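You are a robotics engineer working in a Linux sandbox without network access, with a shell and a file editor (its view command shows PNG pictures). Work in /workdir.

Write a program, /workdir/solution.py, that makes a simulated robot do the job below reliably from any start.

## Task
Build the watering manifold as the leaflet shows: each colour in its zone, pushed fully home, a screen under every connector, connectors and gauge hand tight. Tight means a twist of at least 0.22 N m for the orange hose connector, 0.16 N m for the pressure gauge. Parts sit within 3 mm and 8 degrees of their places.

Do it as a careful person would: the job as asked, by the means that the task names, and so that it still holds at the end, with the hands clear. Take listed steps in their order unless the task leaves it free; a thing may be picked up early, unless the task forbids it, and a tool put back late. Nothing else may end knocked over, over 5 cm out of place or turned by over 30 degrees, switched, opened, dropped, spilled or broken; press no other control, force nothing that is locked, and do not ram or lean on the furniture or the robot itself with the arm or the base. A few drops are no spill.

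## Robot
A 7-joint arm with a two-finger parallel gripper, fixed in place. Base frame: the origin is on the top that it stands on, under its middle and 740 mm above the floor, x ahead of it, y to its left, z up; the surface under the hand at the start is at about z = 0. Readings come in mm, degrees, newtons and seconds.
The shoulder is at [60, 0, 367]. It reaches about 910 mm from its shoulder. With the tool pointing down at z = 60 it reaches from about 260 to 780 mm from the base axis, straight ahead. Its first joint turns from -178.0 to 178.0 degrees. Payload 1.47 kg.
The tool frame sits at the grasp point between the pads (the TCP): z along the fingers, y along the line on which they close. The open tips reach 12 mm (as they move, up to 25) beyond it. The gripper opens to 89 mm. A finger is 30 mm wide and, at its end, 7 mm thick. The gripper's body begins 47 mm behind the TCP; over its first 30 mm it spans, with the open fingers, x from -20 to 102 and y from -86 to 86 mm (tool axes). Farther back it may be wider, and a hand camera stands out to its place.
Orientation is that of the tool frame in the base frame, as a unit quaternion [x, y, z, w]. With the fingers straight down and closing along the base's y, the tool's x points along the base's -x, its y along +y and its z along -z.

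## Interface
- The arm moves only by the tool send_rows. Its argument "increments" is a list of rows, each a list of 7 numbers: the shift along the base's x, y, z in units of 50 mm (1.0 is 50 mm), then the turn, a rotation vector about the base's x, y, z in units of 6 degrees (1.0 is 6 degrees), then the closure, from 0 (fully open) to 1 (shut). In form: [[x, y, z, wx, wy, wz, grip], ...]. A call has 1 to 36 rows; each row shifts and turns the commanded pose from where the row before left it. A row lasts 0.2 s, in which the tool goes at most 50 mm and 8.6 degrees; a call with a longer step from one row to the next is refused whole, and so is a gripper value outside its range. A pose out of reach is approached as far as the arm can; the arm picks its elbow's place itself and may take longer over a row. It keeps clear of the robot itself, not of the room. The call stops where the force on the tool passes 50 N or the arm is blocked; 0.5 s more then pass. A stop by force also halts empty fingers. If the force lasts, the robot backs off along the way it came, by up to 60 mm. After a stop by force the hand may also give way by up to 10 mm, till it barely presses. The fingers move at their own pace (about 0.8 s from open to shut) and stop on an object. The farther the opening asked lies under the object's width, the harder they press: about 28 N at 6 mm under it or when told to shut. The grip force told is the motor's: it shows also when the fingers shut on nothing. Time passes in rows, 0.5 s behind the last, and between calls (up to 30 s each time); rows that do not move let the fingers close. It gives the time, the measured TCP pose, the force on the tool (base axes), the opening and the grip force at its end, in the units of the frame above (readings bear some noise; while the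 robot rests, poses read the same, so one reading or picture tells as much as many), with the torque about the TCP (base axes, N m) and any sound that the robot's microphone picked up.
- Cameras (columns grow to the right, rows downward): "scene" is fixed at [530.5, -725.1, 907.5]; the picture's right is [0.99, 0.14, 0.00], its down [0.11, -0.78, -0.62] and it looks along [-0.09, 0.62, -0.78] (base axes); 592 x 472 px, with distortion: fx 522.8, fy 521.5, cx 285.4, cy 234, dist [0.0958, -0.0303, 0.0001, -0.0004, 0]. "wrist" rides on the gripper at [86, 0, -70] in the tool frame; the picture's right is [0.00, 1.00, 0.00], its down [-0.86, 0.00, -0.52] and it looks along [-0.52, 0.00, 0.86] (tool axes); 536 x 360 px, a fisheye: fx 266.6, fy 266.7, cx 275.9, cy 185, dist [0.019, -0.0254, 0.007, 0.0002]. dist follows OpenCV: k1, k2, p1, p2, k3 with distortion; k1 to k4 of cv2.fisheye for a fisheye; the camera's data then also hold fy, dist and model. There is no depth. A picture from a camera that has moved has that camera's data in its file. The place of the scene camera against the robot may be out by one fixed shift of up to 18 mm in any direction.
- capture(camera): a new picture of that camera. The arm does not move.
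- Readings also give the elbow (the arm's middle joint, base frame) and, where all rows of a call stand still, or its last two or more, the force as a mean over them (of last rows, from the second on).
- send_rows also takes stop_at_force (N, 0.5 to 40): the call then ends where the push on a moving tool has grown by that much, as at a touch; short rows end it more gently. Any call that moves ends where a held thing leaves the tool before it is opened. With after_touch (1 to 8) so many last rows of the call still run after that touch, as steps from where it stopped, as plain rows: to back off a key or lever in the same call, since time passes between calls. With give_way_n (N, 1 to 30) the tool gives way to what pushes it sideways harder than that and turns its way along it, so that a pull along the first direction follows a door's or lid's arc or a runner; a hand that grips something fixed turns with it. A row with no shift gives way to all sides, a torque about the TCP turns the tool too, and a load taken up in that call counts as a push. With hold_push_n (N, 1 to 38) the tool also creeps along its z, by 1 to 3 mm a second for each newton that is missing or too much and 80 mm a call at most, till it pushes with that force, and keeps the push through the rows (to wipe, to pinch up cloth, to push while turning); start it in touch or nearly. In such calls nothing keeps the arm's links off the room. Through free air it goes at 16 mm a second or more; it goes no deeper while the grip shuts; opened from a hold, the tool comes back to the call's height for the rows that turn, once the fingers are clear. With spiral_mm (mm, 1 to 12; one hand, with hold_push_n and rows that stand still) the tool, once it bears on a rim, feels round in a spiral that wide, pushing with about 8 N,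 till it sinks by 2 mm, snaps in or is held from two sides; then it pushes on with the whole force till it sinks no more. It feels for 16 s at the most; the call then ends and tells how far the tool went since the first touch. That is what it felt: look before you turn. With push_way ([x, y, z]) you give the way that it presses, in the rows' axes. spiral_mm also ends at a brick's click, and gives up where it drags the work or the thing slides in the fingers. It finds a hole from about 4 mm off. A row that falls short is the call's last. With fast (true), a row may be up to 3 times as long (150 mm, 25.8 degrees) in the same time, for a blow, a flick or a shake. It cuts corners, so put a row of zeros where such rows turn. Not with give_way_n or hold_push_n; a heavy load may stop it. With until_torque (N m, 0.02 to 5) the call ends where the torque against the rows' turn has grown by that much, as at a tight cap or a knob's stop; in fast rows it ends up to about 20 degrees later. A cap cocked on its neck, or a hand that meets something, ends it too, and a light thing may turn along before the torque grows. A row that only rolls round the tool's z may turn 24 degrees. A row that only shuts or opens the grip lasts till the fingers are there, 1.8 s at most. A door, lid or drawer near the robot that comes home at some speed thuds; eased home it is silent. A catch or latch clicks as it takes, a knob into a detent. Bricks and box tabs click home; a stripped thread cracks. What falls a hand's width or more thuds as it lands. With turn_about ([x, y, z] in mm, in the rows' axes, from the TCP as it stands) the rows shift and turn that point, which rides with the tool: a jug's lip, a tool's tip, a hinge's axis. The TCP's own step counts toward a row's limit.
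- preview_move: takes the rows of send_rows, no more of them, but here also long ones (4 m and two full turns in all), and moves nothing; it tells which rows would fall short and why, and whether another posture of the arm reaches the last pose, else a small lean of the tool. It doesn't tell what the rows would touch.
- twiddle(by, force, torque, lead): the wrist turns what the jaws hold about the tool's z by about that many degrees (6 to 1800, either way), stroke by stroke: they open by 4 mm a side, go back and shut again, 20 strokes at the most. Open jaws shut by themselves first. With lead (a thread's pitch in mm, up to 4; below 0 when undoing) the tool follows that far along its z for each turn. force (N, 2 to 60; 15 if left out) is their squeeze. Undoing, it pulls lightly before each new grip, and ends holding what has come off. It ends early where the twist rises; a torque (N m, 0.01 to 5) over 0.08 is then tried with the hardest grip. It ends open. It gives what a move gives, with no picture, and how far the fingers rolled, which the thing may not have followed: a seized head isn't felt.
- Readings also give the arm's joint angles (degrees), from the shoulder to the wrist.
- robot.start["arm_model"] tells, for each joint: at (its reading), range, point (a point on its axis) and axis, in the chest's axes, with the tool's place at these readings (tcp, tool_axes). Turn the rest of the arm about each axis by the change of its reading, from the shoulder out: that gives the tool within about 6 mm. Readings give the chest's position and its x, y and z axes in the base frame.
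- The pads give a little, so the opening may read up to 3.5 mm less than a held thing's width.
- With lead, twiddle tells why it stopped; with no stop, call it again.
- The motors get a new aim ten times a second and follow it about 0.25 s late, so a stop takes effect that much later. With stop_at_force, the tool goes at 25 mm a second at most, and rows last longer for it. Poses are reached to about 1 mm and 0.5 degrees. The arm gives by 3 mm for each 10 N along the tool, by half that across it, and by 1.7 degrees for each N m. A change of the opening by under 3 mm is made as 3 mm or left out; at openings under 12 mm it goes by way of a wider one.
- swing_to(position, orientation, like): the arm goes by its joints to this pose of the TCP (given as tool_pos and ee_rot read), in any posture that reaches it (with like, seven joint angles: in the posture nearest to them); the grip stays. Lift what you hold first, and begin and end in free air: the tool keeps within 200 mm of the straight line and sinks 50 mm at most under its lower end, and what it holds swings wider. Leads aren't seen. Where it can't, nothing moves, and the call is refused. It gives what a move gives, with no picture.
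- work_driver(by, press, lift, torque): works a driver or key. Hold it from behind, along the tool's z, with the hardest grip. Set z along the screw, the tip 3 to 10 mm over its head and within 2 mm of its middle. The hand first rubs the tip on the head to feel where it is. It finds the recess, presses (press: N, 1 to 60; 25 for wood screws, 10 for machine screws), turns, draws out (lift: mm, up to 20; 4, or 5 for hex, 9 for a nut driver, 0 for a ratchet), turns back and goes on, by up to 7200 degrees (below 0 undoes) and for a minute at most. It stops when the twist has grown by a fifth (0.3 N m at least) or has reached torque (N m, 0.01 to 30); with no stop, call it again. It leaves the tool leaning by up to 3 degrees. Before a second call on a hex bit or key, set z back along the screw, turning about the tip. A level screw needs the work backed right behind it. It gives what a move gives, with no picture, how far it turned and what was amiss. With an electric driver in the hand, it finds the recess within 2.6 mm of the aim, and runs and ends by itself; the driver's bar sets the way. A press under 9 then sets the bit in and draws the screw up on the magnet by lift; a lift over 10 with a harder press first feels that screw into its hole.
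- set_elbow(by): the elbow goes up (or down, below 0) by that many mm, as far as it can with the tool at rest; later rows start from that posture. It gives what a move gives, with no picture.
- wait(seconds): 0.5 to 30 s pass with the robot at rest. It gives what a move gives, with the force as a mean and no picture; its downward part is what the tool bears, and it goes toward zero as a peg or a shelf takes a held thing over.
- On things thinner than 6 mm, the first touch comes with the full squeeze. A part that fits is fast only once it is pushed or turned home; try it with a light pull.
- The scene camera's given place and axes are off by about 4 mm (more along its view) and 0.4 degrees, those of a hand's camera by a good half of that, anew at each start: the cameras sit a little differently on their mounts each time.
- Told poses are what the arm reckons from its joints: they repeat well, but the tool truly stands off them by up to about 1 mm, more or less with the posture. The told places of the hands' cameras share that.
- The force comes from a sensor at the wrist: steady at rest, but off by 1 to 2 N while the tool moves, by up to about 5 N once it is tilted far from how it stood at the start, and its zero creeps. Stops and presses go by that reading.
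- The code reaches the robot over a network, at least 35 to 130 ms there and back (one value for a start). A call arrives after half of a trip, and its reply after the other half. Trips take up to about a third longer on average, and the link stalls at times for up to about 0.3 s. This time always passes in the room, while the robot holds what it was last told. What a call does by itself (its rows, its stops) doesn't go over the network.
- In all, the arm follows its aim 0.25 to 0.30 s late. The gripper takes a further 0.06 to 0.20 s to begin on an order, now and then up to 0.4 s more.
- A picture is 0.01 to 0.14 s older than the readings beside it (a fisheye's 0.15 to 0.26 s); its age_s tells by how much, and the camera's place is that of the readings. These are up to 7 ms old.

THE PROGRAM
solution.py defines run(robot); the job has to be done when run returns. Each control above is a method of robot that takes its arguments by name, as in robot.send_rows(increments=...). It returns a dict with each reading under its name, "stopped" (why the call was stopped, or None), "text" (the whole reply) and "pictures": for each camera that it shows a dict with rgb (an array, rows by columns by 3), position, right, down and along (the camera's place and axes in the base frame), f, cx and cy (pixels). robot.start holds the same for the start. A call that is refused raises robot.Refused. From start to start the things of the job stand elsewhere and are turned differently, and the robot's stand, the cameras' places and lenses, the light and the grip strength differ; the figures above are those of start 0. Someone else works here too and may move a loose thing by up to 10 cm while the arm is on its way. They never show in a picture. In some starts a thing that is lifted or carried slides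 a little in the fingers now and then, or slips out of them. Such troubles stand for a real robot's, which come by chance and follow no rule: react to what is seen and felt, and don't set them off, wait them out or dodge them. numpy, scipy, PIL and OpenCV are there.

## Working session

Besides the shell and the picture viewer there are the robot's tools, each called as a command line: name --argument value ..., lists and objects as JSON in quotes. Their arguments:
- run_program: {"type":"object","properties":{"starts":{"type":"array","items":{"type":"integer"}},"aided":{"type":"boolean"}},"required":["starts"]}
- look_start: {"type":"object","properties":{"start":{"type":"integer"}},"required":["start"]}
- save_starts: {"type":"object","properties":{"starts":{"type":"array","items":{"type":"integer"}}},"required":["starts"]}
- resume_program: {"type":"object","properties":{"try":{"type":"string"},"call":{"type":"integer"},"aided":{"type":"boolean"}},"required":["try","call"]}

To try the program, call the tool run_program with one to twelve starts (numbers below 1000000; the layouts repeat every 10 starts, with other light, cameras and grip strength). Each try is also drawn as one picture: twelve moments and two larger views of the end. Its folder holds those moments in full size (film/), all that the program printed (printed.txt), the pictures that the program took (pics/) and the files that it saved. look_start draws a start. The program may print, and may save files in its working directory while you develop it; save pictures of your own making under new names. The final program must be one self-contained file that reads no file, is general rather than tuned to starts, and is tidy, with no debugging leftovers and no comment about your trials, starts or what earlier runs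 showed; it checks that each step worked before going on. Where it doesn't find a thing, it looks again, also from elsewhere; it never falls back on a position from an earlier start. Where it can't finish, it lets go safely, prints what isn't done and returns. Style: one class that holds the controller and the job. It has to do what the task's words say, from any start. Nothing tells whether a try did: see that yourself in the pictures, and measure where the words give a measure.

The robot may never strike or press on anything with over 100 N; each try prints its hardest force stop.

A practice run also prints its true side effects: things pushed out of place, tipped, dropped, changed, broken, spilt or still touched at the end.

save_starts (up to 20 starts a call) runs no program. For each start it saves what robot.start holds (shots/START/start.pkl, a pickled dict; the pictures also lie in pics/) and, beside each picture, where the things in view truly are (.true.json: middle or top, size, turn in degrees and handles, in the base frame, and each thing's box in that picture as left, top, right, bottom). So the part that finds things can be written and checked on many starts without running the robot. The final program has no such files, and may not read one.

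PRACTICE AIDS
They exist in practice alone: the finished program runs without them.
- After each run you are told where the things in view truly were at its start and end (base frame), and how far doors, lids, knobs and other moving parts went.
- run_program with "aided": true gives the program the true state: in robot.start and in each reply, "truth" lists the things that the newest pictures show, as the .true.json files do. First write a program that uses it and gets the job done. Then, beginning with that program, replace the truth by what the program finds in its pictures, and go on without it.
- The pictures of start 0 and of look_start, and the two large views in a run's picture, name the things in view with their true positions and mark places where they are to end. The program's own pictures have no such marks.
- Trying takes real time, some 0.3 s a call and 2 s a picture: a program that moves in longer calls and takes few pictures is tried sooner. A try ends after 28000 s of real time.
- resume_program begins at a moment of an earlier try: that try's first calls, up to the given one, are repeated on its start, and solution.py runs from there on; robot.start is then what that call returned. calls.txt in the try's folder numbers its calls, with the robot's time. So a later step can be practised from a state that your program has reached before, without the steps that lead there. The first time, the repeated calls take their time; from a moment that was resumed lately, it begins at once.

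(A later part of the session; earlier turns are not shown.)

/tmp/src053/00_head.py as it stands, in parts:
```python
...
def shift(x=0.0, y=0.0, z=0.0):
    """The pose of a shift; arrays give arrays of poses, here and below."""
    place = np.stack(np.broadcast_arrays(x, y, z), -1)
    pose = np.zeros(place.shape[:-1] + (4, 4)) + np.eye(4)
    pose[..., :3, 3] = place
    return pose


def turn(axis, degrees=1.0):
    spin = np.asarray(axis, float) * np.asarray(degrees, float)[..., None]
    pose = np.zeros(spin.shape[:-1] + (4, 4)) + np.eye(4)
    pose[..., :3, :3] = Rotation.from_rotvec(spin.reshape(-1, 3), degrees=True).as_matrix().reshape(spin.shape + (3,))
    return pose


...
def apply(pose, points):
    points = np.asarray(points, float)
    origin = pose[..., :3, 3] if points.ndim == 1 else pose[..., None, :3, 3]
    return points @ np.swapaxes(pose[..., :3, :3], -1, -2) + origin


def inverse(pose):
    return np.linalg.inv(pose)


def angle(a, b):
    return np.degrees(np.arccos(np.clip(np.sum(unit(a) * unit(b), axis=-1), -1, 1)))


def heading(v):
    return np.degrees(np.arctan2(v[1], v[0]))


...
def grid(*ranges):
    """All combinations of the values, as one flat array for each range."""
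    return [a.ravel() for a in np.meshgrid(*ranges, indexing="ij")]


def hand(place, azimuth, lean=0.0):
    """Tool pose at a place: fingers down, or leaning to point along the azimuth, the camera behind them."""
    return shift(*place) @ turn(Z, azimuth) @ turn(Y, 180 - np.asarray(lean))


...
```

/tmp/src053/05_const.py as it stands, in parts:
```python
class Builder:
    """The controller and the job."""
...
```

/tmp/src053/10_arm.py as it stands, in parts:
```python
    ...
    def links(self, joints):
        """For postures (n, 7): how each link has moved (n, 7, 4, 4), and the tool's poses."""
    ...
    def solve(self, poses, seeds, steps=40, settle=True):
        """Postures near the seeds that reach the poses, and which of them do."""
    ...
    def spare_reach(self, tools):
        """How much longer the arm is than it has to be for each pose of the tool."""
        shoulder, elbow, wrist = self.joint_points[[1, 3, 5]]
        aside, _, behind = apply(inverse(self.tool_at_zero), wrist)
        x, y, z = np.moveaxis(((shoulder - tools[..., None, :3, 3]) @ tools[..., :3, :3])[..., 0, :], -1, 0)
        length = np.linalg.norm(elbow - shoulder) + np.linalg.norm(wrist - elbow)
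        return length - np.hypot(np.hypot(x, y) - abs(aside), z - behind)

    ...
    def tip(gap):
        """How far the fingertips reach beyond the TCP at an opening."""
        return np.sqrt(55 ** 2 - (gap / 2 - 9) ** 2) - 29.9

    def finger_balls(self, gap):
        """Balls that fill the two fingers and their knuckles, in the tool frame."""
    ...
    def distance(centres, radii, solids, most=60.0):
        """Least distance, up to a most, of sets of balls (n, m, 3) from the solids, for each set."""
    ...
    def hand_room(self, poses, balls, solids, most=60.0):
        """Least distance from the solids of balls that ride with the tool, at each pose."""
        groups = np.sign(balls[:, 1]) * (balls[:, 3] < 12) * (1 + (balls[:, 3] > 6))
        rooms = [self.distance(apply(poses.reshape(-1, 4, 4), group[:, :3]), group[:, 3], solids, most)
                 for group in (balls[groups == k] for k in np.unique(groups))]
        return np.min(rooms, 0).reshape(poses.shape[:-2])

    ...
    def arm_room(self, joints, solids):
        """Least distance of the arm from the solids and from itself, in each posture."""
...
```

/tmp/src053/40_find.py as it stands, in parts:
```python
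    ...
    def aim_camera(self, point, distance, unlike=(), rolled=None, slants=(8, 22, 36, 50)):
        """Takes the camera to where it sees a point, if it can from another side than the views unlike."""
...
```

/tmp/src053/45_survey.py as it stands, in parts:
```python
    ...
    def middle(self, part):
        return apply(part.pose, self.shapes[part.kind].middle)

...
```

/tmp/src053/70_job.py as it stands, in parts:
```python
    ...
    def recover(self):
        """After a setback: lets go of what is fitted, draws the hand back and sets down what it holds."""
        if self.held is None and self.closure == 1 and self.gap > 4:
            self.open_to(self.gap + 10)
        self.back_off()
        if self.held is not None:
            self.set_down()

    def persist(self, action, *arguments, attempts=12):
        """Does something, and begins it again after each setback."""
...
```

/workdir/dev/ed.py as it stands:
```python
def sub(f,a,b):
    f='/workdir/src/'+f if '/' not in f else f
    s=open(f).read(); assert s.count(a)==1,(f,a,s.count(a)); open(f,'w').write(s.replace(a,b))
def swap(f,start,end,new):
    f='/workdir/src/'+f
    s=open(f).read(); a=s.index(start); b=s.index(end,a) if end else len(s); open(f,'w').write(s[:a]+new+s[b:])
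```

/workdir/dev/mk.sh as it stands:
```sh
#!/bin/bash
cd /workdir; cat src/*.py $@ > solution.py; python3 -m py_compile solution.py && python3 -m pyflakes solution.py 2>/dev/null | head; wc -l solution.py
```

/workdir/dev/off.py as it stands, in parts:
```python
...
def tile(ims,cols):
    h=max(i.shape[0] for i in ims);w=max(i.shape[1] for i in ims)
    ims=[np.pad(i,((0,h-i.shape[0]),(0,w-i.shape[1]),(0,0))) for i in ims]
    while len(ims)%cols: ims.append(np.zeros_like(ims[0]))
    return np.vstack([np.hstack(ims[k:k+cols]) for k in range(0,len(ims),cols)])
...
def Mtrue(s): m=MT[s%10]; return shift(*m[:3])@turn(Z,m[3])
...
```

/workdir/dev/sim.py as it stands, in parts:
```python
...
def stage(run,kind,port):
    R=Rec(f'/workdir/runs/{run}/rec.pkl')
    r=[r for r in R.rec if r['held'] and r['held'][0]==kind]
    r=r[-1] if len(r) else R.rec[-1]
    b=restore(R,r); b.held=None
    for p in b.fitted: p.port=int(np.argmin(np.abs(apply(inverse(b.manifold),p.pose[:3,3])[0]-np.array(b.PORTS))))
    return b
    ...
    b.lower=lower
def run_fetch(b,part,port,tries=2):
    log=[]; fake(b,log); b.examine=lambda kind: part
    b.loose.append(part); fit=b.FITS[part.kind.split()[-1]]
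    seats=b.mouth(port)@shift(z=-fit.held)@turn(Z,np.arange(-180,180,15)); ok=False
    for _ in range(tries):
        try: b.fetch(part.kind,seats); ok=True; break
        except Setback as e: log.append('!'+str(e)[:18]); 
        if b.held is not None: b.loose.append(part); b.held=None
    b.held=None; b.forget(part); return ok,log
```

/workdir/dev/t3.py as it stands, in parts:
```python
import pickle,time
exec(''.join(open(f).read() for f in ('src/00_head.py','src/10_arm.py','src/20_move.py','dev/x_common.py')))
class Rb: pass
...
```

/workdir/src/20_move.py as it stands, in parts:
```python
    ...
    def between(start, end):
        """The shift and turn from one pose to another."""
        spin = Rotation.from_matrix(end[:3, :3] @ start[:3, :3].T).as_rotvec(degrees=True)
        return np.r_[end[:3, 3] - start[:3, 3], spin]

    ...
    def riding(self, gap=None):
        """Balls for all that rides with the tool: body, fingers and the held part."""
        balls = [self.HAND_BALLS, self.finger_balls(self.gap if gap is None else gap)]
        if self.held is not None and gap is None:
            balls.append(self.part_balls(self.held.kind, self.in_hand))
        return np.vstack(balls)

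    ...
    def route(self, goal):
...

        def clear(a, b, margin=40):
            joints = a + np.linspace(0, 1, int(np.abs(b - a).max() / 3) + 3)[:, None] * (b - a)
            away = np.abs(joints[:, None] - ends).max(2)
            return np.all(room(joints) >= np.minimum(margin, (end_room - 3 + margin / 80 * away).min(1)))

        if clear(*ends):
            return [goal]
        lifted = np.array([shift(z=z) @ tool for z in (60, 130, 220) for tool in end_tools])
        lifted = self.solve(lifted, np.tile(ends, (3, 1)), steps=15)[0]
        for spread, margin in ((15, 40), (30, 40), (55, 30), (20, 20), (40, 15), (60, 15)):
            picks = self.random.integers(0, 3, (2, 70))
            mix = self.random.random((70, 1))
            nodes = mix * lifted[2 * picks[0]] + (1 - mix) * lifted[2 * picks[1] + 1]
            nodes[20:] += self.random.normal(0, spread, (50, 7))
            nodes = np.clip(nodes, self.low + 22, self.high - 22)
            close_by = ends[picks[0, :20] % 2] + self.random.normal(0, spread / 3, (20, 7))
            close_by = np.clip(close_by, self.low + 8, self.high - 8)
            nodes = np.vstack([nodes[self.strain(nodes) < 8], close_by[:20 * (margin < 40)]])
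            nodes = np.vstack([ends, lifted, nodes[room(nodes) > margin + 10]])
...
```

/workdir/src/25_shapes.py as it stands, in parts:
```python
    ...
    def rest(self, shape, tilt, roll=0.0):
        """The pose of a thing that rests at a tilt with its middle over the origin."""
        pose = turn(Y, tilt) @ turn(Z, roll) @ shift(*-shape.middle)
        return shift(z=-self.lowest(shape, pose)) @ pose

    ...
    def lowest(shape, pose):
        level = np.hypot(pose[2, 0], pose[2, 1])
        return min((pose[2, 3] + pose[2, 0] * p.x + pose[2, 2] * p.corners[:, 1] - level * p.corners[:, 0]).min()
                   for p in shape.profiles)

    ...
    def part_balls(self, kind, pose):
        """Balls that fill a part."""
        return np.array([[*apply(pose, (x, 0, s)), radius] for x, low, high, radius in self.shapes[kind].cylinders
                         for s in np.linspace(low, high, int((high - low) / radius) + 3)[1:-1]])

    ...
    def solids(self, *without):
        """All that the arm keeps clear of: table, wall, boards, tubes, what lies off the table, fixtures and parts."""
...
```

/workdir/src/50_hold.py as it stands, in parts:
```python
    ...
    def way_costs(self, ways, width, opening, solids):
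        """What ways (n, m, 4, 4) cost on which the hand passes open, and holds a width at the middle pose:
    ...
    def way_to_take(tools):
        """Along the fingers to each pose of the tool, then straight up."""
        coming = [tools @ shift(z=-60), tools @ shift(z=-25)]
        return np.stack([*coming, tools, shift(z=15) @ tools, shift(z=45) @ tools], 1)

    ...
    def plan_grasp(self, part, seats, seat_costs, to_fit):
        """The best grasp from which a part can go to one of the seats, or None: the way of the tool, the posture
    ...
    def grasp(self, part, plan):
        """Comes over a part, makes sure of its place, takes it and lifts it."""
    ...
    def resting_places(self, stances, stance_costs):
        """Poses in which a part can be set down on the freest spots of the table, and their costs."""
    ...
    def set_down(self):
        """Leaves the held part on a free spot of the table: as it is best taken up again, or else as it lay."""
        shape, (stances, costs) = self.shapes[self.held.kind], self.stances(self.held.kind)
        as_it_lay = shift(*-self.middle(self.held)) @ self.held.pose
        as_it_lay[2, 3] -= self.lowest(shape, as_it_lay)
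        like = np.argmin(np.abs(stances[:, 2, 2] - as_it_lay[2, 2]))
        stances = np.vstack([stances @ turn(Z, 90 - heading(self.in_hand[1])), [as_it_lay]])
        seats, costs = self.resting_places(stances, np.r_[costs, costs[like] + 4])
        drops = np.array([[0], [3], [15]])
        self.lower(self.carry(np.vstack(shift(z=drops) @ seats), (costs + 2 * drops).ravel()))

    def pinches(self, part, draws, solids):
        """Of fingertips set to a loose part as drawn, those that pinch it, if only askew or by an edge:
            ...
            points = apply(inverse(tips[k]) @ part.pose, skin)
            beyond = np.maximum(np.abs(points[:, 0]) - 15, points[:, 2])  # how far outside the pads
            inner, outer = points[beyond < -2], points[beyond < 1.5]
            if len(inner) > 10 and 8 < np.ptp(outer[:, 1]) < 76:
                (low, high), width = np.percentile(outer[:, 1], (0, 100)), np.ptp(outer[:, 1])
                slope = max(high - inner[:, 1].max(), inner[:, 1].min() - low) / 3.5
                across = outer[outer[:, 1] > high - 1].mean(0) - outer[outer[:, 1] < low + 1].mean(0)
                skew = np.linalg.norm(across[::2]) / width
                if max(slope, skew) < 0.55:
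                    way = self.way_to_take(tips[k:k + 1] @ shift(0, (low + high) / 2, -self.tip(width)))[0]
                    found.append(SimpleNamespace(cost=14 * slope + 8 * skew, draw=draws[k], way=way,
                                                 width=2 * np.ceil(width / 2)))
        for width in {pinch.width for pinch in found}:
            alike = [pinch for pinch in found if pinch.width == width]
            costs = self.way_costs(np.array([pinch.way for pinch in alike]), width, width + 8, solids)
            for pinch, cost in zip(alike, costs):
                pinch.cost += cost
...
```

```bash
cd /workdir/dev && export OMP_NUM_THREADS=1 OPENBLAS_NUM_THREADS=1; python3 - <<'E'
from ed import *
swap('50_hold.py','        as_it_lay = shift(*-self.middle(self.held))','        drops = ','''        as_it_lay = shift(*-self.middle(self.held)) @ self.held.pose
        like = np.argmin(np.abs(stances[:, 2, 2] - as_it_lay[2, 2]))
        stances = [shift(z=-self.lowest(shape, stance)) @ stance
                   for stance in (*stances @ turn(Z, 90 - heading(self.in_hand[1])), as_it_lay)]
        seats, costs = self.resting_places(stances, np.r_[costs, costs[like] + 4])
''')
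E
./mk.sh; cat > t55.py <<'E'
from sim import *
seed=int(sys.argv[1]); zone=sys.argv[2]; N=int(sys.argv[3]); rng=np.random.default_rng(seed)
RUNS=['053_start211','053_start222','053_start244','053_start255','050_start16','053_start277','053_start288']
KINDS=[('gauge',3),('white riser',0),('purple riser',2),('red valve',0),('green valve',2),('screen',2),('connector',2)]
cache={}; bad=0
for n in range(N):
    while True:
        run=RUNS[rng.integers(len(RUNS))]; M=Mtrue(int(run.split('start')[1])); m=np.array([rng.uniform(-325,290),rng.uniform(-300,200),0]); P=apply(M,m); r=np.hypot(*P[:2])
        far=np.linalg.norm(P-[60,0,350])
        if r<180 or far>897 or (abs(P[0])<160 and -160<P[1]<260): continue
        if zone=='near' and r>250 or zone=='far' and r<780 or zone=='gap' and not (abs(m[0])<230 and 50<m[1]<131): continue
        kind,port=KINDS[rng.integers(len(KINDS))]
        if (run,kind) not in cache: cache[run,kind]=stage(run,kind,port)
        b=cache[run,kind]; sh=b.shapes[kind]
        pose=shift(*P)@turn(Z,rng.uniform(0,360))@b.rest(sh,sh.tilts[0],rng.choice([120,240]) if 'valve' in kind else 0)
        balls=b.part_balls(kind,pose)
        if b.distance(balls[None,:,:3],balls[:,3],b.solids()[1:])[0]>8: break
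    b.joints=np.array([0,-10,0,125,0,45,0.]); b.gap=50; b.random=np.random.default_rng(n)
    if len(sys.argv)>4 and str(n) not in sys.argv[4:]: continue
    part=SimpleNamespace(kind=kind,pose=pose,tries=0)
    b.look=lambda: SimpleNamespace(pose=b.pose@b.camera)
    def examine(kind):
        v=[]
        for d in (200,180): v.append(b.aim_camera(b.middle(part),d,v))
        return part
    t0=time.time(); ok,log=run_fetch(b,part,port,3,examine)
    if not ok or len(log)>1: print(n,run[4:],kind,m[:2].round(),'r %d'%r,ok,'%.0fs'%(time.time()-t0),*[l[:18] if l[0]=='p' else l for l in log],flush=True)
    bad+=not ok
print('bad',bad,'of',N)
E
sed -i 's/def run_fetch(b,part,port,tries=2):/def run_fetch(b,part,port,tries=2,examine=None):/; s/b.examine=lambda kind: part/b.examine=examine or (lambda kind: part)/' sim.py
(timeout 570 python3 t55.py 0 far 40 > /tmp/a.txt 2>&1 &) ; timeout 570 python3 t55.py 0 near 40; cat /tmp/a.txt
```

```text
1633 solution.py
1 start288 connector [ -17. -208.] r 219 True 4s take(lean 15 b14 w16) put(tilt 0 drop 0  take(lean 0 b0 w34)
10 start211 gauge [-272. -259.] r 185 True 4s take(lean 45 b45 w49) put(tilt 0 drop 0  take(lean 0 b0 w49)
14 start288 connector [ -17. -255.] r 195 True 4s take(lean 14 b14 w16) put(tilt 0 drop 0  take(lean 0 b0 w34)
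18 start222 red valve [260. 122.] r 208 True 8s take(lean 20 b90 w33) put(tilt 89 drop 0 take(lean 17 b75 w33)
21 start288 gauge [ -37. -275.] r 207 True 5s take(lean 30 b30 w49) put(tilt 0 drop 0  take(lean 0 b0 w49)
24 start16 connector [252. 141.] r 209 True 7s take(lean 30 b30 w16) put(tilt 0 drop 0  take(lean 0 b0 w34)
31 start288 connector [  43. -197.] r 182 True 4s take(lean 30 b30 w16) put(tilt 0 drop 0  take(lean 0 b0 w34)
39 start222 gauge [232.  25.] r 231 True 5s take(lean 14 b14 w49) put(tilt 0 drop 0  take(lean 0 b0 w49)
bad 0 of 40
1 start211 screen [245. 184.] r 861 True 16s !there is no way to !there is no way to take(lean 27 b27 w24) put(tilt 0 drop 0  take(lean 0 b0 w24)
2 start255 connector [-285.  117.] r 796 True 3s take(lean 14 b14 w16) put(tilt 0 drop 0  take(lean 0 b0 w34)
4 start211 red valve [273. 149.] r 863 True 14s take(lean 25 b72 w26) put(tilt 89 drop 0 take(lean 17 b75 w38)
6 start222 gauge [-279. -295.] r 820 True 4s take(lean 30 b30 w49) put(tilt 0 drop 0  take(lean 0 b0 w49)
7 start277 connector [-306. -267.] r 810 True 3s take(lean 30 b30 w16) put(tilt 0 drop 0  take(lean 0 b0 w34)
9 start16 connector [-276. -247.] r 819 True 3s take(lean 30 b30 w16) put(tilt 0 drop 0  take(lean 0 b0 w34)
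15 start255 gauge [-271. -274.] r 850 True 3s take(lean 30 b29 w49) put(tilt 0 drop 0  take(lean 0 b0 w49)
16 start211 red valve [245. 124.] r 825 True 13s take(lean 14 b77 w26) put(tilt 89 drop 0 take(lean 0 b89 w33)
18 start255 screen [-272.  185.] r 791 True 11s take(lean 21 b21 w24) put(tilt 0 drop 0  take(lean 0 b0 w24)
19 start255 connector [-311.   13.] r 822 True 4s take(lean 30 b30 w16) put(tilt 0 drop 0  take(lean 0 b0 w34)
23 start16 gauge [-298. -152.] r 802 True 3s take(lean 30 b30 w49) put(tilt 0 drop 0  take(lean 0 b0 w49)
24 start255 gauge [-250. -275.] r 831 True 3s take(lean 30 b29 w49) put(tilt 0 drop 0  take(lean 0 b0 w49)
28 start255 red valve [-301. -225.] r 860 True 4s take(lean 31 b120 w33) put(tilt 89 drop 0 take(lean 24 b75 w38)
29 start222 connector [-287. -291.] r 826 True 3s take(lean 30 b30 w16) put(tilt 0 drop 0  take(lean 0 b0 w34)
30 start244 red valve [247.  49.] r 810 True 4s take(lean 24 b104 w33) put(tilt 89 drop 0 take(lean 17 b75 w38)
32 start16 white riser [-317. -260.] r 861 True 8s take(lean 47 b105 w68) put(tilt 89 drop 0 take(lean 15 b75 w26)
```

```bash
cd /workdir/dev && export OMP_NUM_THREADS=1 OPENBLAS_NUM_THREADS=1; cat /tmp/a.txt | tail -3; cat > x_tip.py <<'E'

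def build(self):
    self.persist(self.survey)
    normal = self.stances
    def upset(kind, target, releases):
        shape = self.shapes[kind]
        def stances(kind):
            tilts, rolls = grid(releases, (-90, 90))
            poses = [turn(Z, roll / 10) @ self.rest(shape, tilt, 90) @ turn(Z, roll) for tilt, roll in zip(tilts, rolls)]
            return np.array(poses), np.abs(tilts - target) / 3
        self.stances = stances
        for k in range(5):
            try:
                self.recover()
                part = self.examine(kind); part.tries -= 5
                tilt = angle(part.pose[:3, 2], Z); print('upsetting', kind, 'tilt %.0f' % tilt)
                if abs(tilt - target) < 10: break
                self.grasp(part, self.plan_grasp(part, *self.resting_places(*stances(kind)), to_fit=False)); self.set_down()
            except Setback as e: print(e)
        self.stances = normal
    for kind, target, releases in [('connector', 111, (90, 111)), ('screen', 180, (61, 90, 140, 160, 180)), ('connector', 180, (90, 111, 180)), ('connector', 111, (90, 111)), ('screen', 180, (61, 90, 140, 160, 180))]:
        upset(kind, target, releases)
        seats = self.manifold @ shift(0, 0, 170) @ turn(Z, np.arange(-180, 180, 15))
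        try:
            self.persist(self.fetch, kind, seats, attempts=2); print('fetched', kind); self.set_down()
        except Setback as e: print(e)
Builder.build = build
E
./mk.sh dev/x_tip.py dev/x_log.py; (nohup timeout 3000 python3 t55.py 1 far 120 > /tmp/far.txt 2>&1 &) ; (nohup timeout 3000 sh -c 'python3 t55.py 1 near 120; python3 t55.py 1 gap 120' > /tmp/near.txt 2>&1 &)
```

```text
36 start16 red valve [-287. -238.] r 825 True 3s take(lean 14 b104 w33) put(tilt 89 drop 0 take(lean 24 b75 w33)
39 start255 connector [-325. -205.] r 876 True 3s take(lean 45 b45 w16) put(tilt 0 drop 0  take(lean 0 b0 w34)
bad 0 of 40
1744 solution.py
```

run_program --starts '[1,2]' --aided true

```text
start 1: the program ran to its end; ended at 961 s after 616 calls; force stops 0; side effects: none; picture: runs/056_start1/film.png
truly, at the start (base frame, mm): filter screen middle [387.0, 176.0, 9.0], turned -10.0 degrees; filter screen middle [298.0, 70.0, 9.0], turned 89.0 degrees; filter screen middle [448.0, 141.0, 9.0], turned 110.0 degrees; white riser middle [556.0, 33.0, 13.0], turned 35.0 degrees; red shut-off valve middle [648.0, -52.0, 16.0], turned 133.0 degrees; orange hose connector middle [296.0, -174.0, 20.0], turned -7.0 degrees; grey riser middle [395.0, 86.0, 13.0], turned 110.0 degrees; blue shut-off valve middle [726.0, -116.0, 16.0], turned -19.0 degrees; orange hose connector middle [226.0, -105.0, 20.0], turned -82.0 degrees; purple riser middle [340.0, -14.0, 13.0], turned 14.0 degrees; green shut-off valve middle [707.0, -273.0, 16.0], turned -47.0 degrees; orange hose connector middle [388.0, -226.0, 20.0], turned 88.0 degrees; pressure gauge middle [489.0, -349.0, 22.0], turned 63.0 degrees; yellow stem plug middle [356.0, 222.0, 7.0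], turned 135.0 degrees; white stem plug middle [353.0, 282.0, 7.0], turned 135.0 degrees; white tube middle [263.0, 192.0, 4.0]
truly, at the end (base frame, mm): filter screen middle [321.0, -371.0, 8.0], turned 129.0 degrees; filter screen middle [394.0, -340.0, 9.0], turned -142.0 degrees; filter screen middle [394.0, -425.0, 9.0], turned -90.0 degrees; white riser middle [556.0, 33.0, 13.0], turned 35.0 degrees; red shut-off valve middle [648.0, -52.0, 16.0], turned 133.0 degrees; orange hose connector middle [289.0, -278.0, 20.0], turned -80.0 degrees; grey riser middle [395.0, 86.0, 13.0], turned 110.0 degrees; blue shut-off valve middle [726.0, -116.0, 16.0], turned -19.0 degrees; orange hose connector middle [310.0, -170.0, 20.0], turned -145.0 degrees; purple riser middle [340.0, -14.0, 13.0], turned 14.0 degrees; green shut-off valve middle [707.0, -273.0, 16.0], turned -47.0 degrees; orange hose connector middle [394.0, -256.0, 20.0], turned 50.0 degrees; pressure gauge middle [489.0, -349.0, 22.0], turned 63.0 degrees; plywood screen holder middle [465.0, -158.0, 13.0], turned -45.0 degrees; yellow stem plug middle [205.0, 71.0, 7.0], turned 135.0 degrees
49 upsetting connector tilt 0
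73 upsetting connector tilt 112
117 fetched connector
129 upsetting screen tilt 0
159 upsetting screen tilt 0
187 upsetting screen tilt 0
217 upsetting screen tilt 60
246 upsetting screen tilt 61
309 fetched screen
322 upsetting connector tilt 0
347 upsetting connector tilt 110
371 upsetting connector tilt 180
450 fetched connector
462 upsetting connector tilt 0
487 upsetting connector tilt 111
532 fetched connector
544 upsetting screen tilt 180
608 fetched screen
calls 616 clock 961.2 cpu 124

start 2: the program ran to its end; ended at 1053 s after 700 calls; force stops 0; side effects: none; picture: runs/056_start2/film.png
truly, at the start (base frame, mm): filter screen middle [570.0, 243.0, 7.0], turned 10.0 degrees; filter screen middle [363.0, 126.0, 7.0], turned -149.0 degrees; filter screen middle [407.0, -24.0, 7.0], turned -169.0 degrees; white riser middle [711.0, 258.0, 11.0], turned -162.0 degrees; red shut-off valve middle [218.0, 172.0, 14.0], turned 81.0 degrees; orange hose connector middle [460.0, -5.0, 18.0], turned -70.0 degrees; grey riser middle [587.0, 323.0, 11.0], turned -55.0 degrees; blue shut-off valve middle [346.0, -20.0, 14.0], turned 1.0 degrees; orange hose connector middle [675.0, 72.0, 18.0], turned 149.0 degrees; purple riser middle [618.0, -6.0, 11.0], turned 94.0 degrees; green shut-off valve middle [294.0, 366.0, 14.0], turned 180.0 degrees; orange hose connector middle [459.0, 296.0, 18.0], turned 144.0 degrees; pressure gauge middle [317.0, 270.0, 20.0], turned 60.0 degrees; plywood screen holder middle [460.0, 183.0, 11.0], turned 180.0 degrees; manifold leaflet middle [460.0, -166.0, 131.0], turned -180.0 degrees
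truly, at the end (base frame, mm): filter screen middle [380.0, 334.0, 7.0], turned -132.0 degrees; filter screen middle [652.0, 433.0, 6.0], turned -159.0 degrees; filter screen middle [229.0, 424.0, 7.0], turned 121.0 degrees; white riser middle [711.0, 258.0, 11.0], turned -162.0 degrees; red shut-off valve middle [218.0, 172.0, 14.0], turned 81.0 degrees; orange hose connector middle [424.0, 385.0, 18.0], turned -58.0 degrees; grey riser middle [587.0, 323.0, 11.0], turned -55.0 degrees; orange hose connector middle [530.0, 424.0, 18.0], turned -173.0 degrees; purple riser middle [618.0, -6.0, 11.0], turned 94.0 degrees; green shut-off valve middle [294.0, 366.0, 14.0], turned 180.0 degrees; orange hose connector middle [470.0, 303.0, 18.0], turned 146.0 degrees; plywood screen holder middle [460.0, 183.0, 11.0], turned 180.0 degrees; unfolded red t-shirt middle [-118.0, 333.0, 26.0], its own corners (two of the hem, then the upper outer ends) [[-141.0, 388.0, 6.0], [-94.0, 363.0, 2.0], [-152.0, 324.0, 1.0], [28.0, 335.0, 7.0]], the middle of its top edge [-80.0, 294.0, 2.0], 20% lying open
46 upsetting connector tilt 0
71 upsetting connector tilt 111
114 fetched connector
128 upsetting screen tilt 0
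137 the fingers met something on their way to the screen
144 upsetting screen tilt 0
177 upsetting screen tilt 0
207 upsetting screen tilt 0
235 upsetting screen tilt 61
277 fetched screen
291 upsetting connector tilt 0
313 upsetting connector tilt 0
336 upsetting connector tilt 0
357 upsetting connector tilt 0
380 upsetting connector tilt 0
412 fetched connector
423 upsetting connector tilt 0
447 upsetting connector tilt 0
471 upsetting connector tilt 0
492 upsetting connector tilt 0
515 upsetting connector tilt 0
549 fetched connector
561 upsetting screen tilt 62
585 upsetting screen tilt 60
607 upsetting screen tilt 61
631 upsetting screen tilt 60
653 upsetting screen tilt 60
694 fetched screen
calls 700 clock 1052.7 cpu 122
```

```bash
cd /workdir && grep -E "examine|-> (conn|screen)|lean|gap [0-9.]*$|!!|heard|thud" runs/056_start1/log.txt | grep -v "examine\| \. " | awk '($1>=70 && $1<=118) || ($1>=370 && $1<=452) || $1>=486' | cut -c1-130; grep -E "examine|-> (conn|screen)|lean|gap [0-9.]*$|!!|heard|thud" runs/056_start2/log.txt | grep -v "examine\| \. " | awk '($1>=70 && $1<=115) || ($1>=290 && $1<=340)' | cut -c1-130; grep -c . /tmp/far.txt /tmp/near.txt; grep -h "False\|bad" /tmp/far.txt /tmp/near.txt
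```

```text
  73  112.9    -> connector M[  46.1 -314.5   13.9] tilt 112 err [ 0.6  1.1 -1.1] truetilt 110 yaw -99.0
  73  112.9  !! upsetting connector tilt 112
  79  121.1    -> connector M[  46.4 -314.9   14.1] tilt 110 err [ 0.5  0.7 -0.9] truetilt 110 yaw -99.0
  79  121.1    -> lean 19 b89 s15 w34+16 room 8.8 q [-47.  29.   8. 120. -29.  46. -34.]
  90  141.9    -> gap 34.5
 105  163.7    -> connector M[  26.8 -250.8   20.1] tilt 0 err [1.  0.8 0. ] truetilt 0 yaw 40.0
 105  163.7    -> lean 0 b0 s3 w34+16 room 5.6 q [-34.  20.  -4. 138.   4.  22. -59.]
 117  185.3    -> gap 34.5
 117  185.3  !! fetched connector
 371  582.5    -> connector M[ -40.2 -330.3   20. ] tilt 180
 371  582.5  !! upsetting connector tilt 180
 377  590.8    -> connector M[ -39.9 -330.3   20.1] tilt 180
 377  590.8    -> lean 59 b120 s10 w34+16 room 17.6 q [-104.   57.   31.   99.    8.   80. -146.]
 389  610.3    -> gap 33.9
 402  631.0    -> connector M[ -46.9 -335.7   14. ] tilt 111
 402  631.0    -> lean 23 b90 s15 w34+16 room 3.5 q [-43.  12. -18. 151.  67.  29.  64.]
 414  651.9    -> gap 33.9
 437  684.6    -> connector M[-169.  -198.7   20.1] tilt 0
 437  684.6    -> lean 0 b0 s3 w34+16 room 5.6 q [ -84.   45.   77.  154.  103.  -45. -150.]
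 450  704.6    -> gap 34.5
 450  704.6  !! fetched connector
 487  761.1    -> connector M[ -37.4 -342.3   14. ] tilt 111
 487  761.1  !! upsetting connector tilt 111
 493  769.0    -> connector M[ -37.1 -342.1   14. ] tilt 111
 493  769.0    -> lean 20 b90 s15 w34+16 room 8.6 q [-65.  19.   3. 137.  25.  40.  31.]
 505  789.3    -> gap 34.5
 521  813.9    -> connector M[ -27.7 -339.6   20.1] tilt 0
 521  813.9    -> lean 0 b0 s3 w34+16 room 5.6 q [-45.  14.  -6. 149.   4.  17. -28.]
 532  828.9    -> gap 34.5
 532  828.9  !! fetched connector
 544  845.5    -> screen M[  50.2 -342.1    9.1] tilt 180
 544  845.5  !! upsetting screen tilt 180
 550  852.1    -> screen M[  50.2 -342.     9.1] tilt 180
 550  852.1    -> lean 14 b165 s11 w13+16 room 2.8 q [-33.  24. -11. 133. -25.  25. -69.]
 560  867.9    -> gap 6.1
 576  892.7    -> screen M[  49.6 -363.     9.1] tilt 180 err [0.8 0.4 0.1] truetilt 180 yaw 100.0
 576  892.7    -> lean 14 b165 s11 w13+16 room 2.8 q [-37.  30. -10. 120. -10.  41. -42.]
 585  908.4    -> gap 5.5
 599  931.1    -> screen M[-119.5 -375.     7.6] tilt 61 err [ 0.6 -0.7 -0.5] truetilt 60 yaw -65.0
 599  931.1    -> lean 16 b45 s10 w24+15 room 4.6 q [-56.   4.   1. 163. -60.  18. -45.]
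 608  946.3    -> gap 24.4
 608  946.3  !! fetched screen
  71  108.8    -> connector M[ -33.5 -342.1   14. ] tilt 111 err [-1.1  0.4 -0.7] truetilt 110 yaw -166.0
  71  108.8  !! upsetting connector tilt 111
  77  115.6    -> connector M[ -33.5 -342.4   14. ] tilt 111 err [-1.1  0.7 -0.7] truetilt 110 yaw -166.0
  77  115.6    -> lean 21 b89 s15 w34+16 room 8.5 q [ 47.  45.   6.  94. -35.  48. -61.]
  89  139.1    -> gap 34.4
 105  162.1    -> connector M[-214.5   -9.2   20.1] tilt 0 err [-1.1  0.5  0.4] truetilt 0 yaw 149.0
 105  162.1    -> lean 0 b0 s3 w34+16 room 5.6 q [ 8. 47. -2. 90.  2. 44.  2.]
 114  175.8    -> gap 34.4
 114  175.8  !! fetched connector
 291  449.2    -> connector M[   0.9 -232.7   20.1] tilt 0 err [-0.5  0.   0.4] truetilt 0 yaw 144.0
 291  449.2  !! upsetting connector tilt 0
 291  449.2    -> lean 30 b29 s22 w16+16 room 16.2 q [ 54.  44.  -6.  94. -20.  64. -36.]
 301  464.3    -> gap 17.2
 313  480.7    -> connector M[  -9.9 -238.4   20.1] tilt 0 err [-0.6 -0.4  0.4] truetilt 0 yaw 144.0
 313  480.7  !! upsetting connector tilt 0
 313  480.7    -> lean 29 b29 s22 w16+16 room 16.2 q [ 51.  32.  -1. 116. -45.  44. -48.]
 324  497.7    -> gap 16.8
 336  514.0    -> connector M[ -11.  -239.3   20.1] tilt 0 err [-0.5  0.6  0.4] truetilt 0 yaw 145.0
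 336  514.0  !! upsetting connector tilt 0
 336  514.0    -> lean 29 b29 s23 w16+16 room 16.2 q [ 56.  30.  -7. 122. -50.  35. -53.]
/tmp/far.txt:52
/tmp/near.txt:10
45 start211 screen [248. 191.] r 867 False 14s !there is no way to !there is no way to !there is no way to
bad 1 of 120
```

```bash
cd /workdir/dev && export OMP_NUM_THREADS=1 OPENBLAS_NUM_THREADS=1; cat /tmp/near.txt | cut -c1-200 | tail -30; grep '!' /tmp/far.txt | cut -c1-220; cat > t56.py <<'E'
from sim import *
b=stage('053_start211','screen',2); sh=b.shapes['screen']
for m in ((248,191,0),(263,195,0)):
    part=SimpleNamespace(kind='screen',pose=shift(*apply(b.manifold,m))@b.rest(sh,0),tries=0); solids=b.solids()
    print('leaflet',b.between(b.manifold,b.leaflet),apply(inverse(b.manifold),b.leaflet[:3,3]))
    lean,az,roll,off,depth=grid(np.arange(20,60,4),np.arange(-30,60,5),np.arange(0,360,15),(0,),(2,4,))
    tips=hand(apply(part.pose,17*Z),az,lean)@turn(Z,roll)@shift(off,0,depth); tools=tips@shift(z=-b.tip(24))
    ways=b.way_to_take(tools); reach=b.spare_reach(ways).min(1)
    body=b.hand_room(ways,np.array(b.HAND_BALLS,float),solids).min(1); fing=b.hand_room(ways,b.finger_balls(32),solids).min(1)
    s=np.minimum(np.minimum(reach-2,body-4.8),fing-.8); 
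    print((s>0).sum(),len(s))
    for k in np.argsort(-s)[:6]: print(lean[k],az[k],roll[k],depth[k],'reach %.0f body %.0f fing %.1f'%(reach[k],body[k],fing[k]))
    f=b.pinches(part,np.c_[0*lean+17,az,lean,roll,off,depth][s>0].astype(float),solids) if (s>0).any() else []; print(len(f))
    print([len(b.pinches(part,b.random.uniform([0,0,0,0,-13,-2],[18,360,80,360,13,16],(30000,6)),solids)) for _ in range(5)])
E
python3 t56.py
```

```text
0 start211 gauge [-275. -192.] r 220 True 5s take(lean 14 b14 w49) put(tilt 0 drop 0  take(lean 0 b0 w49)
3 start222 connector [247. 137.] r 225 True 6s take(lean 30 b30 w16) put(tilt 0 drop 0  take(lean 0 b0 w34)
4 start16 connector [269. 196.] r 208 True 12s take(lean 48 b48 w16) put(tilt 0 drop 0  take(lean 0 b0 w34)
12 start16 gauge [275. 111.] r 185 True 6s take(lean 30 b30 w49) put(tilt 0 drop 0  take(lean 0 b0 w49)
20 start277 connector [232.  68.] r 183 True 19s take(lean 30 b30 w16) put(tilt 0 drop 0  take(lean 0 b0 w34)
25 start222 connector [268.  50.] r 192 True 9s take(lean 30 b29 w16) put(tilt 0 drop 0  take(lean 0 b0 w34)
29 start16 connector [268. -30.] r 239 True 5s take(lean 14 b14 w16) put(tilt 0 drop 0  take(lean 0 b0 w34)
33 start244 connector [-315. -189.] r 200 True 4s take(lean 14 b14 w16) put(tilt 0 drop 0  take(lean 0 b0 w34)
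39 start211 connector [-297. -228.] r 180 True 5s take(lean 30 b30 w16) put(tilt 0 drop 0  take(lean 0 b0 w34)
8 start222 connector [-83.  77.] r 543 True 7s take(lean 0 b0 w16) put(tilt 0 drop 0  take(lean 0 b0 w34)
45 start211 screen [248. 191.] r 867 False 14s !there is no way to !there is no way to !there is no way to
leaflet [96.09 95.08  0.    0.    0.    0.16] [  0.78 135.17   0.  ]
11 8640
32 25 270 2 reach 8 body 10 fing 3.8
36 30 270 2 reach 8 body 13 fing 2.6
36 25 270 2 reach 15 body 11 fing 2.6
32 25 270 4 reach 6 body 10 fing 2.1
40 25 270 2 reach 21 body 12 fing 1.4
40 35 90 2 reach 5 body 9 fing 1.4
0
[0, 0, 0, 0, 0]
leaflet [96.09 95.08  0.    0.    0.    0.16] [  0.78 135.17   0.  ]
9 8640
36 20 270 2 reach 6 body 9 fing 2.6
32 15 255 2 reach 3 body 6 fing 2.3
40 25 270 2 reach 7 body 17 fing 1.4
40 15 270 2 reach 18 body 7 fing 1.4
40 20 270 2 reach 13 body 12 fing 1.4
36 20 270 4 reach 5 body 8 fing 0.9
0
[0, 0, 0, 0, 0]
```

```bash
cd /workdir/dev && export OMP_NUM_THREADS=1 OPENBLAS_NUM_THREADS=1; ps aux | grep t55 | head -5; cat >> t56.py <<'E'
    skin = np.array([(x + r * np.cos(a), r * np.sin(a), s_) for x, low, high, r in sh.cylinders for s_ in np.linspace(low, high, int((high - low) / 2) + 2) for a in np.radians(range(0, 360, 12))])
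    for k in np.flatnonzero(s>0):
        points=apply(inverse(tips[k])@part.pose,skin); beyond = np.maximum(np.abs(points[:, 0]) - 15, points[:, 2]); inner, outer = points[beyond < -2], points[beyond < 1.5]
        (low, high), width = np.percentile(outer[:, 1], (0, 100)), np.ptp(outer[:, 1])
        slope = max(high - inner[:, 1].max(), inner[:, 1].min() - low) / 3.5
        across = outer[outer[:, 1] > high - 1].mean(0) - outer[outer[:, 1] < low + 1].mean(0)
        print(lean[k],az[k],roll[k],depth[k],len(inner),width,slope,np.linalg.norm(across[::2])/width,b.way_costs(ways[k:k+1],26,34,solids))
E
python3 t56.py | tail -12
```

```text
agent     7322  0.0  0.0   4320  2588 ?        S    04:01   0:00 grep t55
36 20 270 4 reach 5 body 8 fing 0.9
0
[0, 0, 0, 0, 0]
32 15 255 2 69 19.781036608181438 0.9740122390184952 0.6125702370290889 [6.3]
36 15 255 2 73 19.235269828946517 1.4817977918834144 0.544608860353245 [inf]
36 20 255 2 74 19.755088359699513 1.3912444175596843 0.497433218878913 [inf]
36 20 270 2 74 17.3332323701909 1.6377499962268682 0.28286183301057843 [5.93]
36 20 270 4 108 20.39612518695604 1.4335226832402104 0.23957497569413128 [inf]
36 20 285 2 74 19.350256987317678 1.4645684583521204 0.5414060636081608 [inf]
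40 15 270 2 75 15.991509553704534 1.314553617556965 0.284244234521511 [6.35]
40 20 270 2 75 16.122356936041733 1.3999745771395808 0.7131033885574406 [6.85]
40 25 270 2 76 15.720776656553888 1.1425365631182471 0.2891543949134939 [7.46]
```

```bash
cd /workdir/dev && export OMP_NUM_THREADS=1 OPENBLAS_NUM_THREADS=1; cat /tmp/near.txt | cut -c1-100; echo; ls -la --time-style=full-iso /tmp/near.txt /tmp/far.txt; free -m; python3 - <<'E'
from ed import *
sub('50_hold.py','if max(slope, skew) < 0.55:','if max(slope, skew) < 1.5:')
E
./mk.sh; timeout 200 python3 t55.py 1 far 120 45; timeout 300 python3 t55.py 1 near 60 40 41 42 43 44 45 46 47 48 49 50
```

```text
0 start211 gauge [-275. -192.] r 220 True 5s take(lean 14 b14 w49) put(tilt 0 drop 0  take(lean 0 b0
3 start222 connector [247. 137.] r 225 True 6s take(lean 30 b30 w16) put(tilt 0 drop 0  take(lean 0 
4 start16 connector [269. 196.] r 208 True 12s take(lean 48 b48 w16) put(tilt 0 drop 0  take(lean 0 
12 start16 gauge [275. 111.] r 185 True 6s take(lean 30 b30 w49) put(tilt 0 drop 0  take(lean 0 b0 w
20 start277 connector [232.  68.] r 183 True 19s take(lean 30 b30 w16) put(tilt 0 drop 0  take(lean 
25 start222 connector [268.  50.] r 192 True 9s take(lean 30 b29 w16) put(tilt 0 drop 0  take(lean 0
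29 start16 connector [268. -30.] r 239 True 5s take(lean 14 b14 w16) put(tilt 0 drop 0  take(lean 0 
33 start244 connector [-315. -189.] r 200 True 4s take(lean 14 b14 w16) put(tilt 0 drop 0  take(lean
39 start211 connector [-297. -228.] r 180 True 5s take(lean 30 b30 w16) put(tilt 0 drop 0  take(lean
8 start222 connector [-83.  77.] r 543 True 7s take(lean 0 b0 w16) put(tilt 0 drop 0  take(lean 0 b0

-rw-r--r-- 1 agent agent 5603 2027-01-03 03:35:00.886565162 +0000 /tmp/far.txt
-rw-r--r-- 1 agent agent 1081 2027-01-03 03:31:53.466556203 +0000 /tmp/near.txt
               total        used        free      shared  buff/cache   available
Mem:            3984         350        3511          13         347        3634
Swap:              0           0           0
1633 solution.py
45 start211 screen [248. 191.] r 867 True 11s take(lean 31 b31 w24) put(tilt 0 drop 3  take(lean 0 b0 w24)
bad 0 of 120
45 start16 gauge [280.  25.] r 199 True 4s take(lean 14 b14 w49) put(tilt 0 drop 0  take(lean 0 b0 w49)
bad 0 of 60
```

```bash
cd /workdir/dev && export OMP_NUM_THREADS=1 OPENBLAS_NUM_THREADS=1; sed -i 's/    b=restore(R,r); b.held=None/    b=restore(R,r); b.held=None; R.rec=None/' sim.py; (timeout 575 python3 t55.py 2 gap 110 > /tmp/gap.txt 2>&1 &) ; timeout 570 python3 t55.py 2 near 130 > /tmp/near.txt 2>&1; grep '!\|bad\|Error' /tmp/near.txt | cut -c1-250; tail -1 /tmp/near.txt; cut -c1-220 /tmp/gap.txt
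```

```text
39 start222 screen [242. 176.] r 245 True 31s !no clear way for t take(lean 59 b59 w24) put(tilt 0 drop 0  take(lean 0 b0 w24)
87 start16 screen [233. 195.] r 241 False 22s take(lean 54 b54 w10) !no clear way for t !the arm cannot get !the arm cannot get
129 start222 screen [254. 198.] r 246 False 35s !no clear way for t !no clear way for t !no clear way for t
bad 2 of 130
bad 2 of 130
8 start288 connector [83. 79.] r 423 True 6s take(lean 0 b0 w16) put(tilt 0 drop 0  take(lean 0 b0 w34)
13 start244 connector [-71.  78.] r 555 True 7s take(lean 0 b0 w16) put(tilt 0 drop 0  take(lean 0 b0 w34)
37 start211 connector [ 32. 108.] r 649 True 5s take(lean 0 b0 w16) put(tilt 0 drop 0  take(lean 0 b0 w34)
41 start16 red valve [-144.   95.] r 604 True 5s take(lean 0 b89 w33) put(tilt 89 drop 0 take(lean 24 b75 w33)
48 start277 red valve [215.  92.] r 195 True 19s take(lean 17 b72 w68) put(tilt 90 drop 0 take(lean 17 b75 w33)
57 start211 connector [229. 111.] r 806 True 3s take(lean 14 b14 w16) put(tilt 0 drop 0  take(lean 0 b0 w34)
60 start244 connector [226.  72.] r 801 True 5s take(lean 30 b29 w16) put(tilt 0 drop 0  take(lean 0 b0 w34)
64 start211 connector [-46.  79.] r 573 True 6s take(lean 0 b0 w16) put(tilt 0 drop 0  take(lean 0 b0 w34)
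78 start277 gauge [215.  82.] r 197 True 6s take(lean 30 b29 w49) put(tilt 0 drop 0  take(lean 0 b0 w49)
81 start277 gauge [196.  84.] r 216 True 5s take(lean 14 b14 w49) put(tilt 0 drop 0  take(lean 0 b0 w49)
82 start255 connector [-57.  77.] r 567 True 6s take(lean 0 b0 w16) put(tilt 0 drop 0  take(lean 0 b0 w34)
88 start244 red valve [149.  86.] r 739 True 15s take(lean 19 b70 w34) put(tilt 89 drop 0 take(lean 19 b89 w33)
89 start255 connector [-16. 110.] r 528 True 7s take(lean 0 b0 w16) put(tilt 0 drop 0  take(lean 0 b0 w34)
99 start222 red valve [-126.  104.] r 587 True 4s take(lean 29 b90 w33) put(tilt 89 drop 0 take(lean 14 b75 w33)
104 start211 gauge [224. 100.] r 795 True 3s take(lean 14 b14 w49) put(tilt 0 drop 0  take(lean 0 b0 w49)
bad 0 of 110
```

```bash
cd /workdir/dev && export OMP_NUM_THREADS=1 OPENBLAS_NUM_THREADS=1; python3 - <<'E'
from ed import *
sub('20_move.py','''        lifted = np.array([shift(z=z) @ tool for z in (60, 130, 220) for tool in end_tools])
        lifted = self.solve(lifted, np.tile(ends, (3, 1)), steps=15)[0]
''','''        exits = (60, 0), (130, 0), (220, 0), (20, 40), (60, 110)  # up, and back along the fingers
        lifted = np.array([shift(z=up) @ tool @ shift(z=-back) for up, back in exits for tool in end_tools])
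        lifted = self.solve(lifted, np.tile(ends, (len(exits), 1)), steps=15)[0]
''')
sub('20_move.py','picks = self.random.integers(0, 3, (2, 70))','picks = self.random.integers(0, len(exits), (2, 70))')
E
./mk.sh; (timeout 500 python3 t41.py > /tmp/a.txt &); cat > /tmp/dbg.py <<'E'
E
timeout 500 python3 t55.py 2 near 130 39 87 129; cat /tmp/a.txt
```

```text
1634 solution.py
39 start222 screen [242. 176.] r 245 True 33s !no clear way for t take(lean 59 b59 w24) put(tilt 0 drop 0  take(lean 0 b0 w24)
87 start16 screen [233. 195.] r 241 False 25s take(lean 54 b54 w10) !no clear way for t !the arm cannot get !the arm cannot get
129 start222 screen [254. 198.] r 246 False 53s !no clear way for t !no clear way for t !no clear way for t
bad 2 of 130
138 fail 0 t 0.74
legs,len,over,off,meanz: mean [  2.78  54.28  38.74   0.02 160.14] 
 p90 [  4.    84.    75.76   0.   194.6 ] max [  5.   111.   374.86   0.42 233.28] direct 0.021739130434782608 off direct 0.0
```

```bash
cd /workdir/dev && export OMP_NUM_THREADS=1 OPENBLAS_NUM_THREADS=1; cat > t57.py <<'E'
import sim
from sim import *
orig=Builder.route
def route(b,goal):
    try: return orig(b,goal)
    except Setback:
        ends=np.array([b.joints,goal]); T=b.links(ends)[1]; S=b.solids()
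        print('  route fails',ends.round(),'arm',b.arm_room(ends,S),'hand',b.hand_room(T,b.riding(),S),'at',apply(inverse(b.manifold),T[:,:3,3]).round(),'lean',angle(T[:,:3,2],-Z),'az',heading(T[:,:3,2].T),'held',b.held is not None); raise
Builder.route=route
exec(open('t55.py').read())
E
timeout 500 python3 t57.py 2 near 130 39 87 129
```

```text
  route fails [[  56.   29.   -4.  163.  123.  -25.   56.]
 [  -7.  -67. -105.  177.  -91.   56.  -51.]] arm [46.2  18.76] hand [30.86 16.62] at [[236. 106.  86.]
 [267. 194.  91.]] lean [33.92 15.  ] az [-83.59  35.23] held False
39 start222 screen [242. 176.] r 245 True 30s !no clear way for t take(lean 59 b59 w24) put(tilt 0 drop 0  take(lean 0 b0 w24)
  route fails [[ 16.  21.  15. 167. -72.  57.  98.]
 [ 55.  48.  33. 112. -72.  85.  71.]] arm [60.   57.29] hand [ 9.27 44.79] at [[ 237.  170.   74.]
 [ 192. -281.   77.]] lean [54.62 54.62] az [-83.17 -29.69] held True
87 start16 screen [233. 195.] r 241 False 21s take(lean 54 b54 w10) !no clear way for t !the arm cannot get !the arm cannot get
  route fails [[   9.   50.   29.  149.  118.  -56.  -55.]
 [  -8.  -63. -102.  177.  -89.   51.  -46.]] arm [60.   17.53] hand [35.69 21.04] at [[254. 121.  79.]
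 [268. 205.  96.]] lean [47.84 15.  ] az [-106.99   27.35] held False
  route fails [[ 10.  49.  27. 149. 119. -55. -56.]
 [-64.  -7.  15. 176.  53.  21.  32.]] arm [60.   20.33] hand [35.69 14.23] at [[254. 121.  79.]
 [265. 209.  91.]] lean [47.84 15.  ] az [-106.99   47.35] held False
  route fails [[  10.   49.   27.  149.  119.  -55.  -56.]
 [  -5.  -71. -104.  174.  -89.   60.  -54.]] arm [60.   18.22] hand [35.69 17.06] at [[254. 121.  79.]
 [267. 208.  93.]] lean [47.84 15.  ] az [-106.99   37.35] held False
129 start222 screen [254. 198.] r 246 False 49s !no clear way for t !no clear way for t !no clear way for t
bad 2 of 130
```

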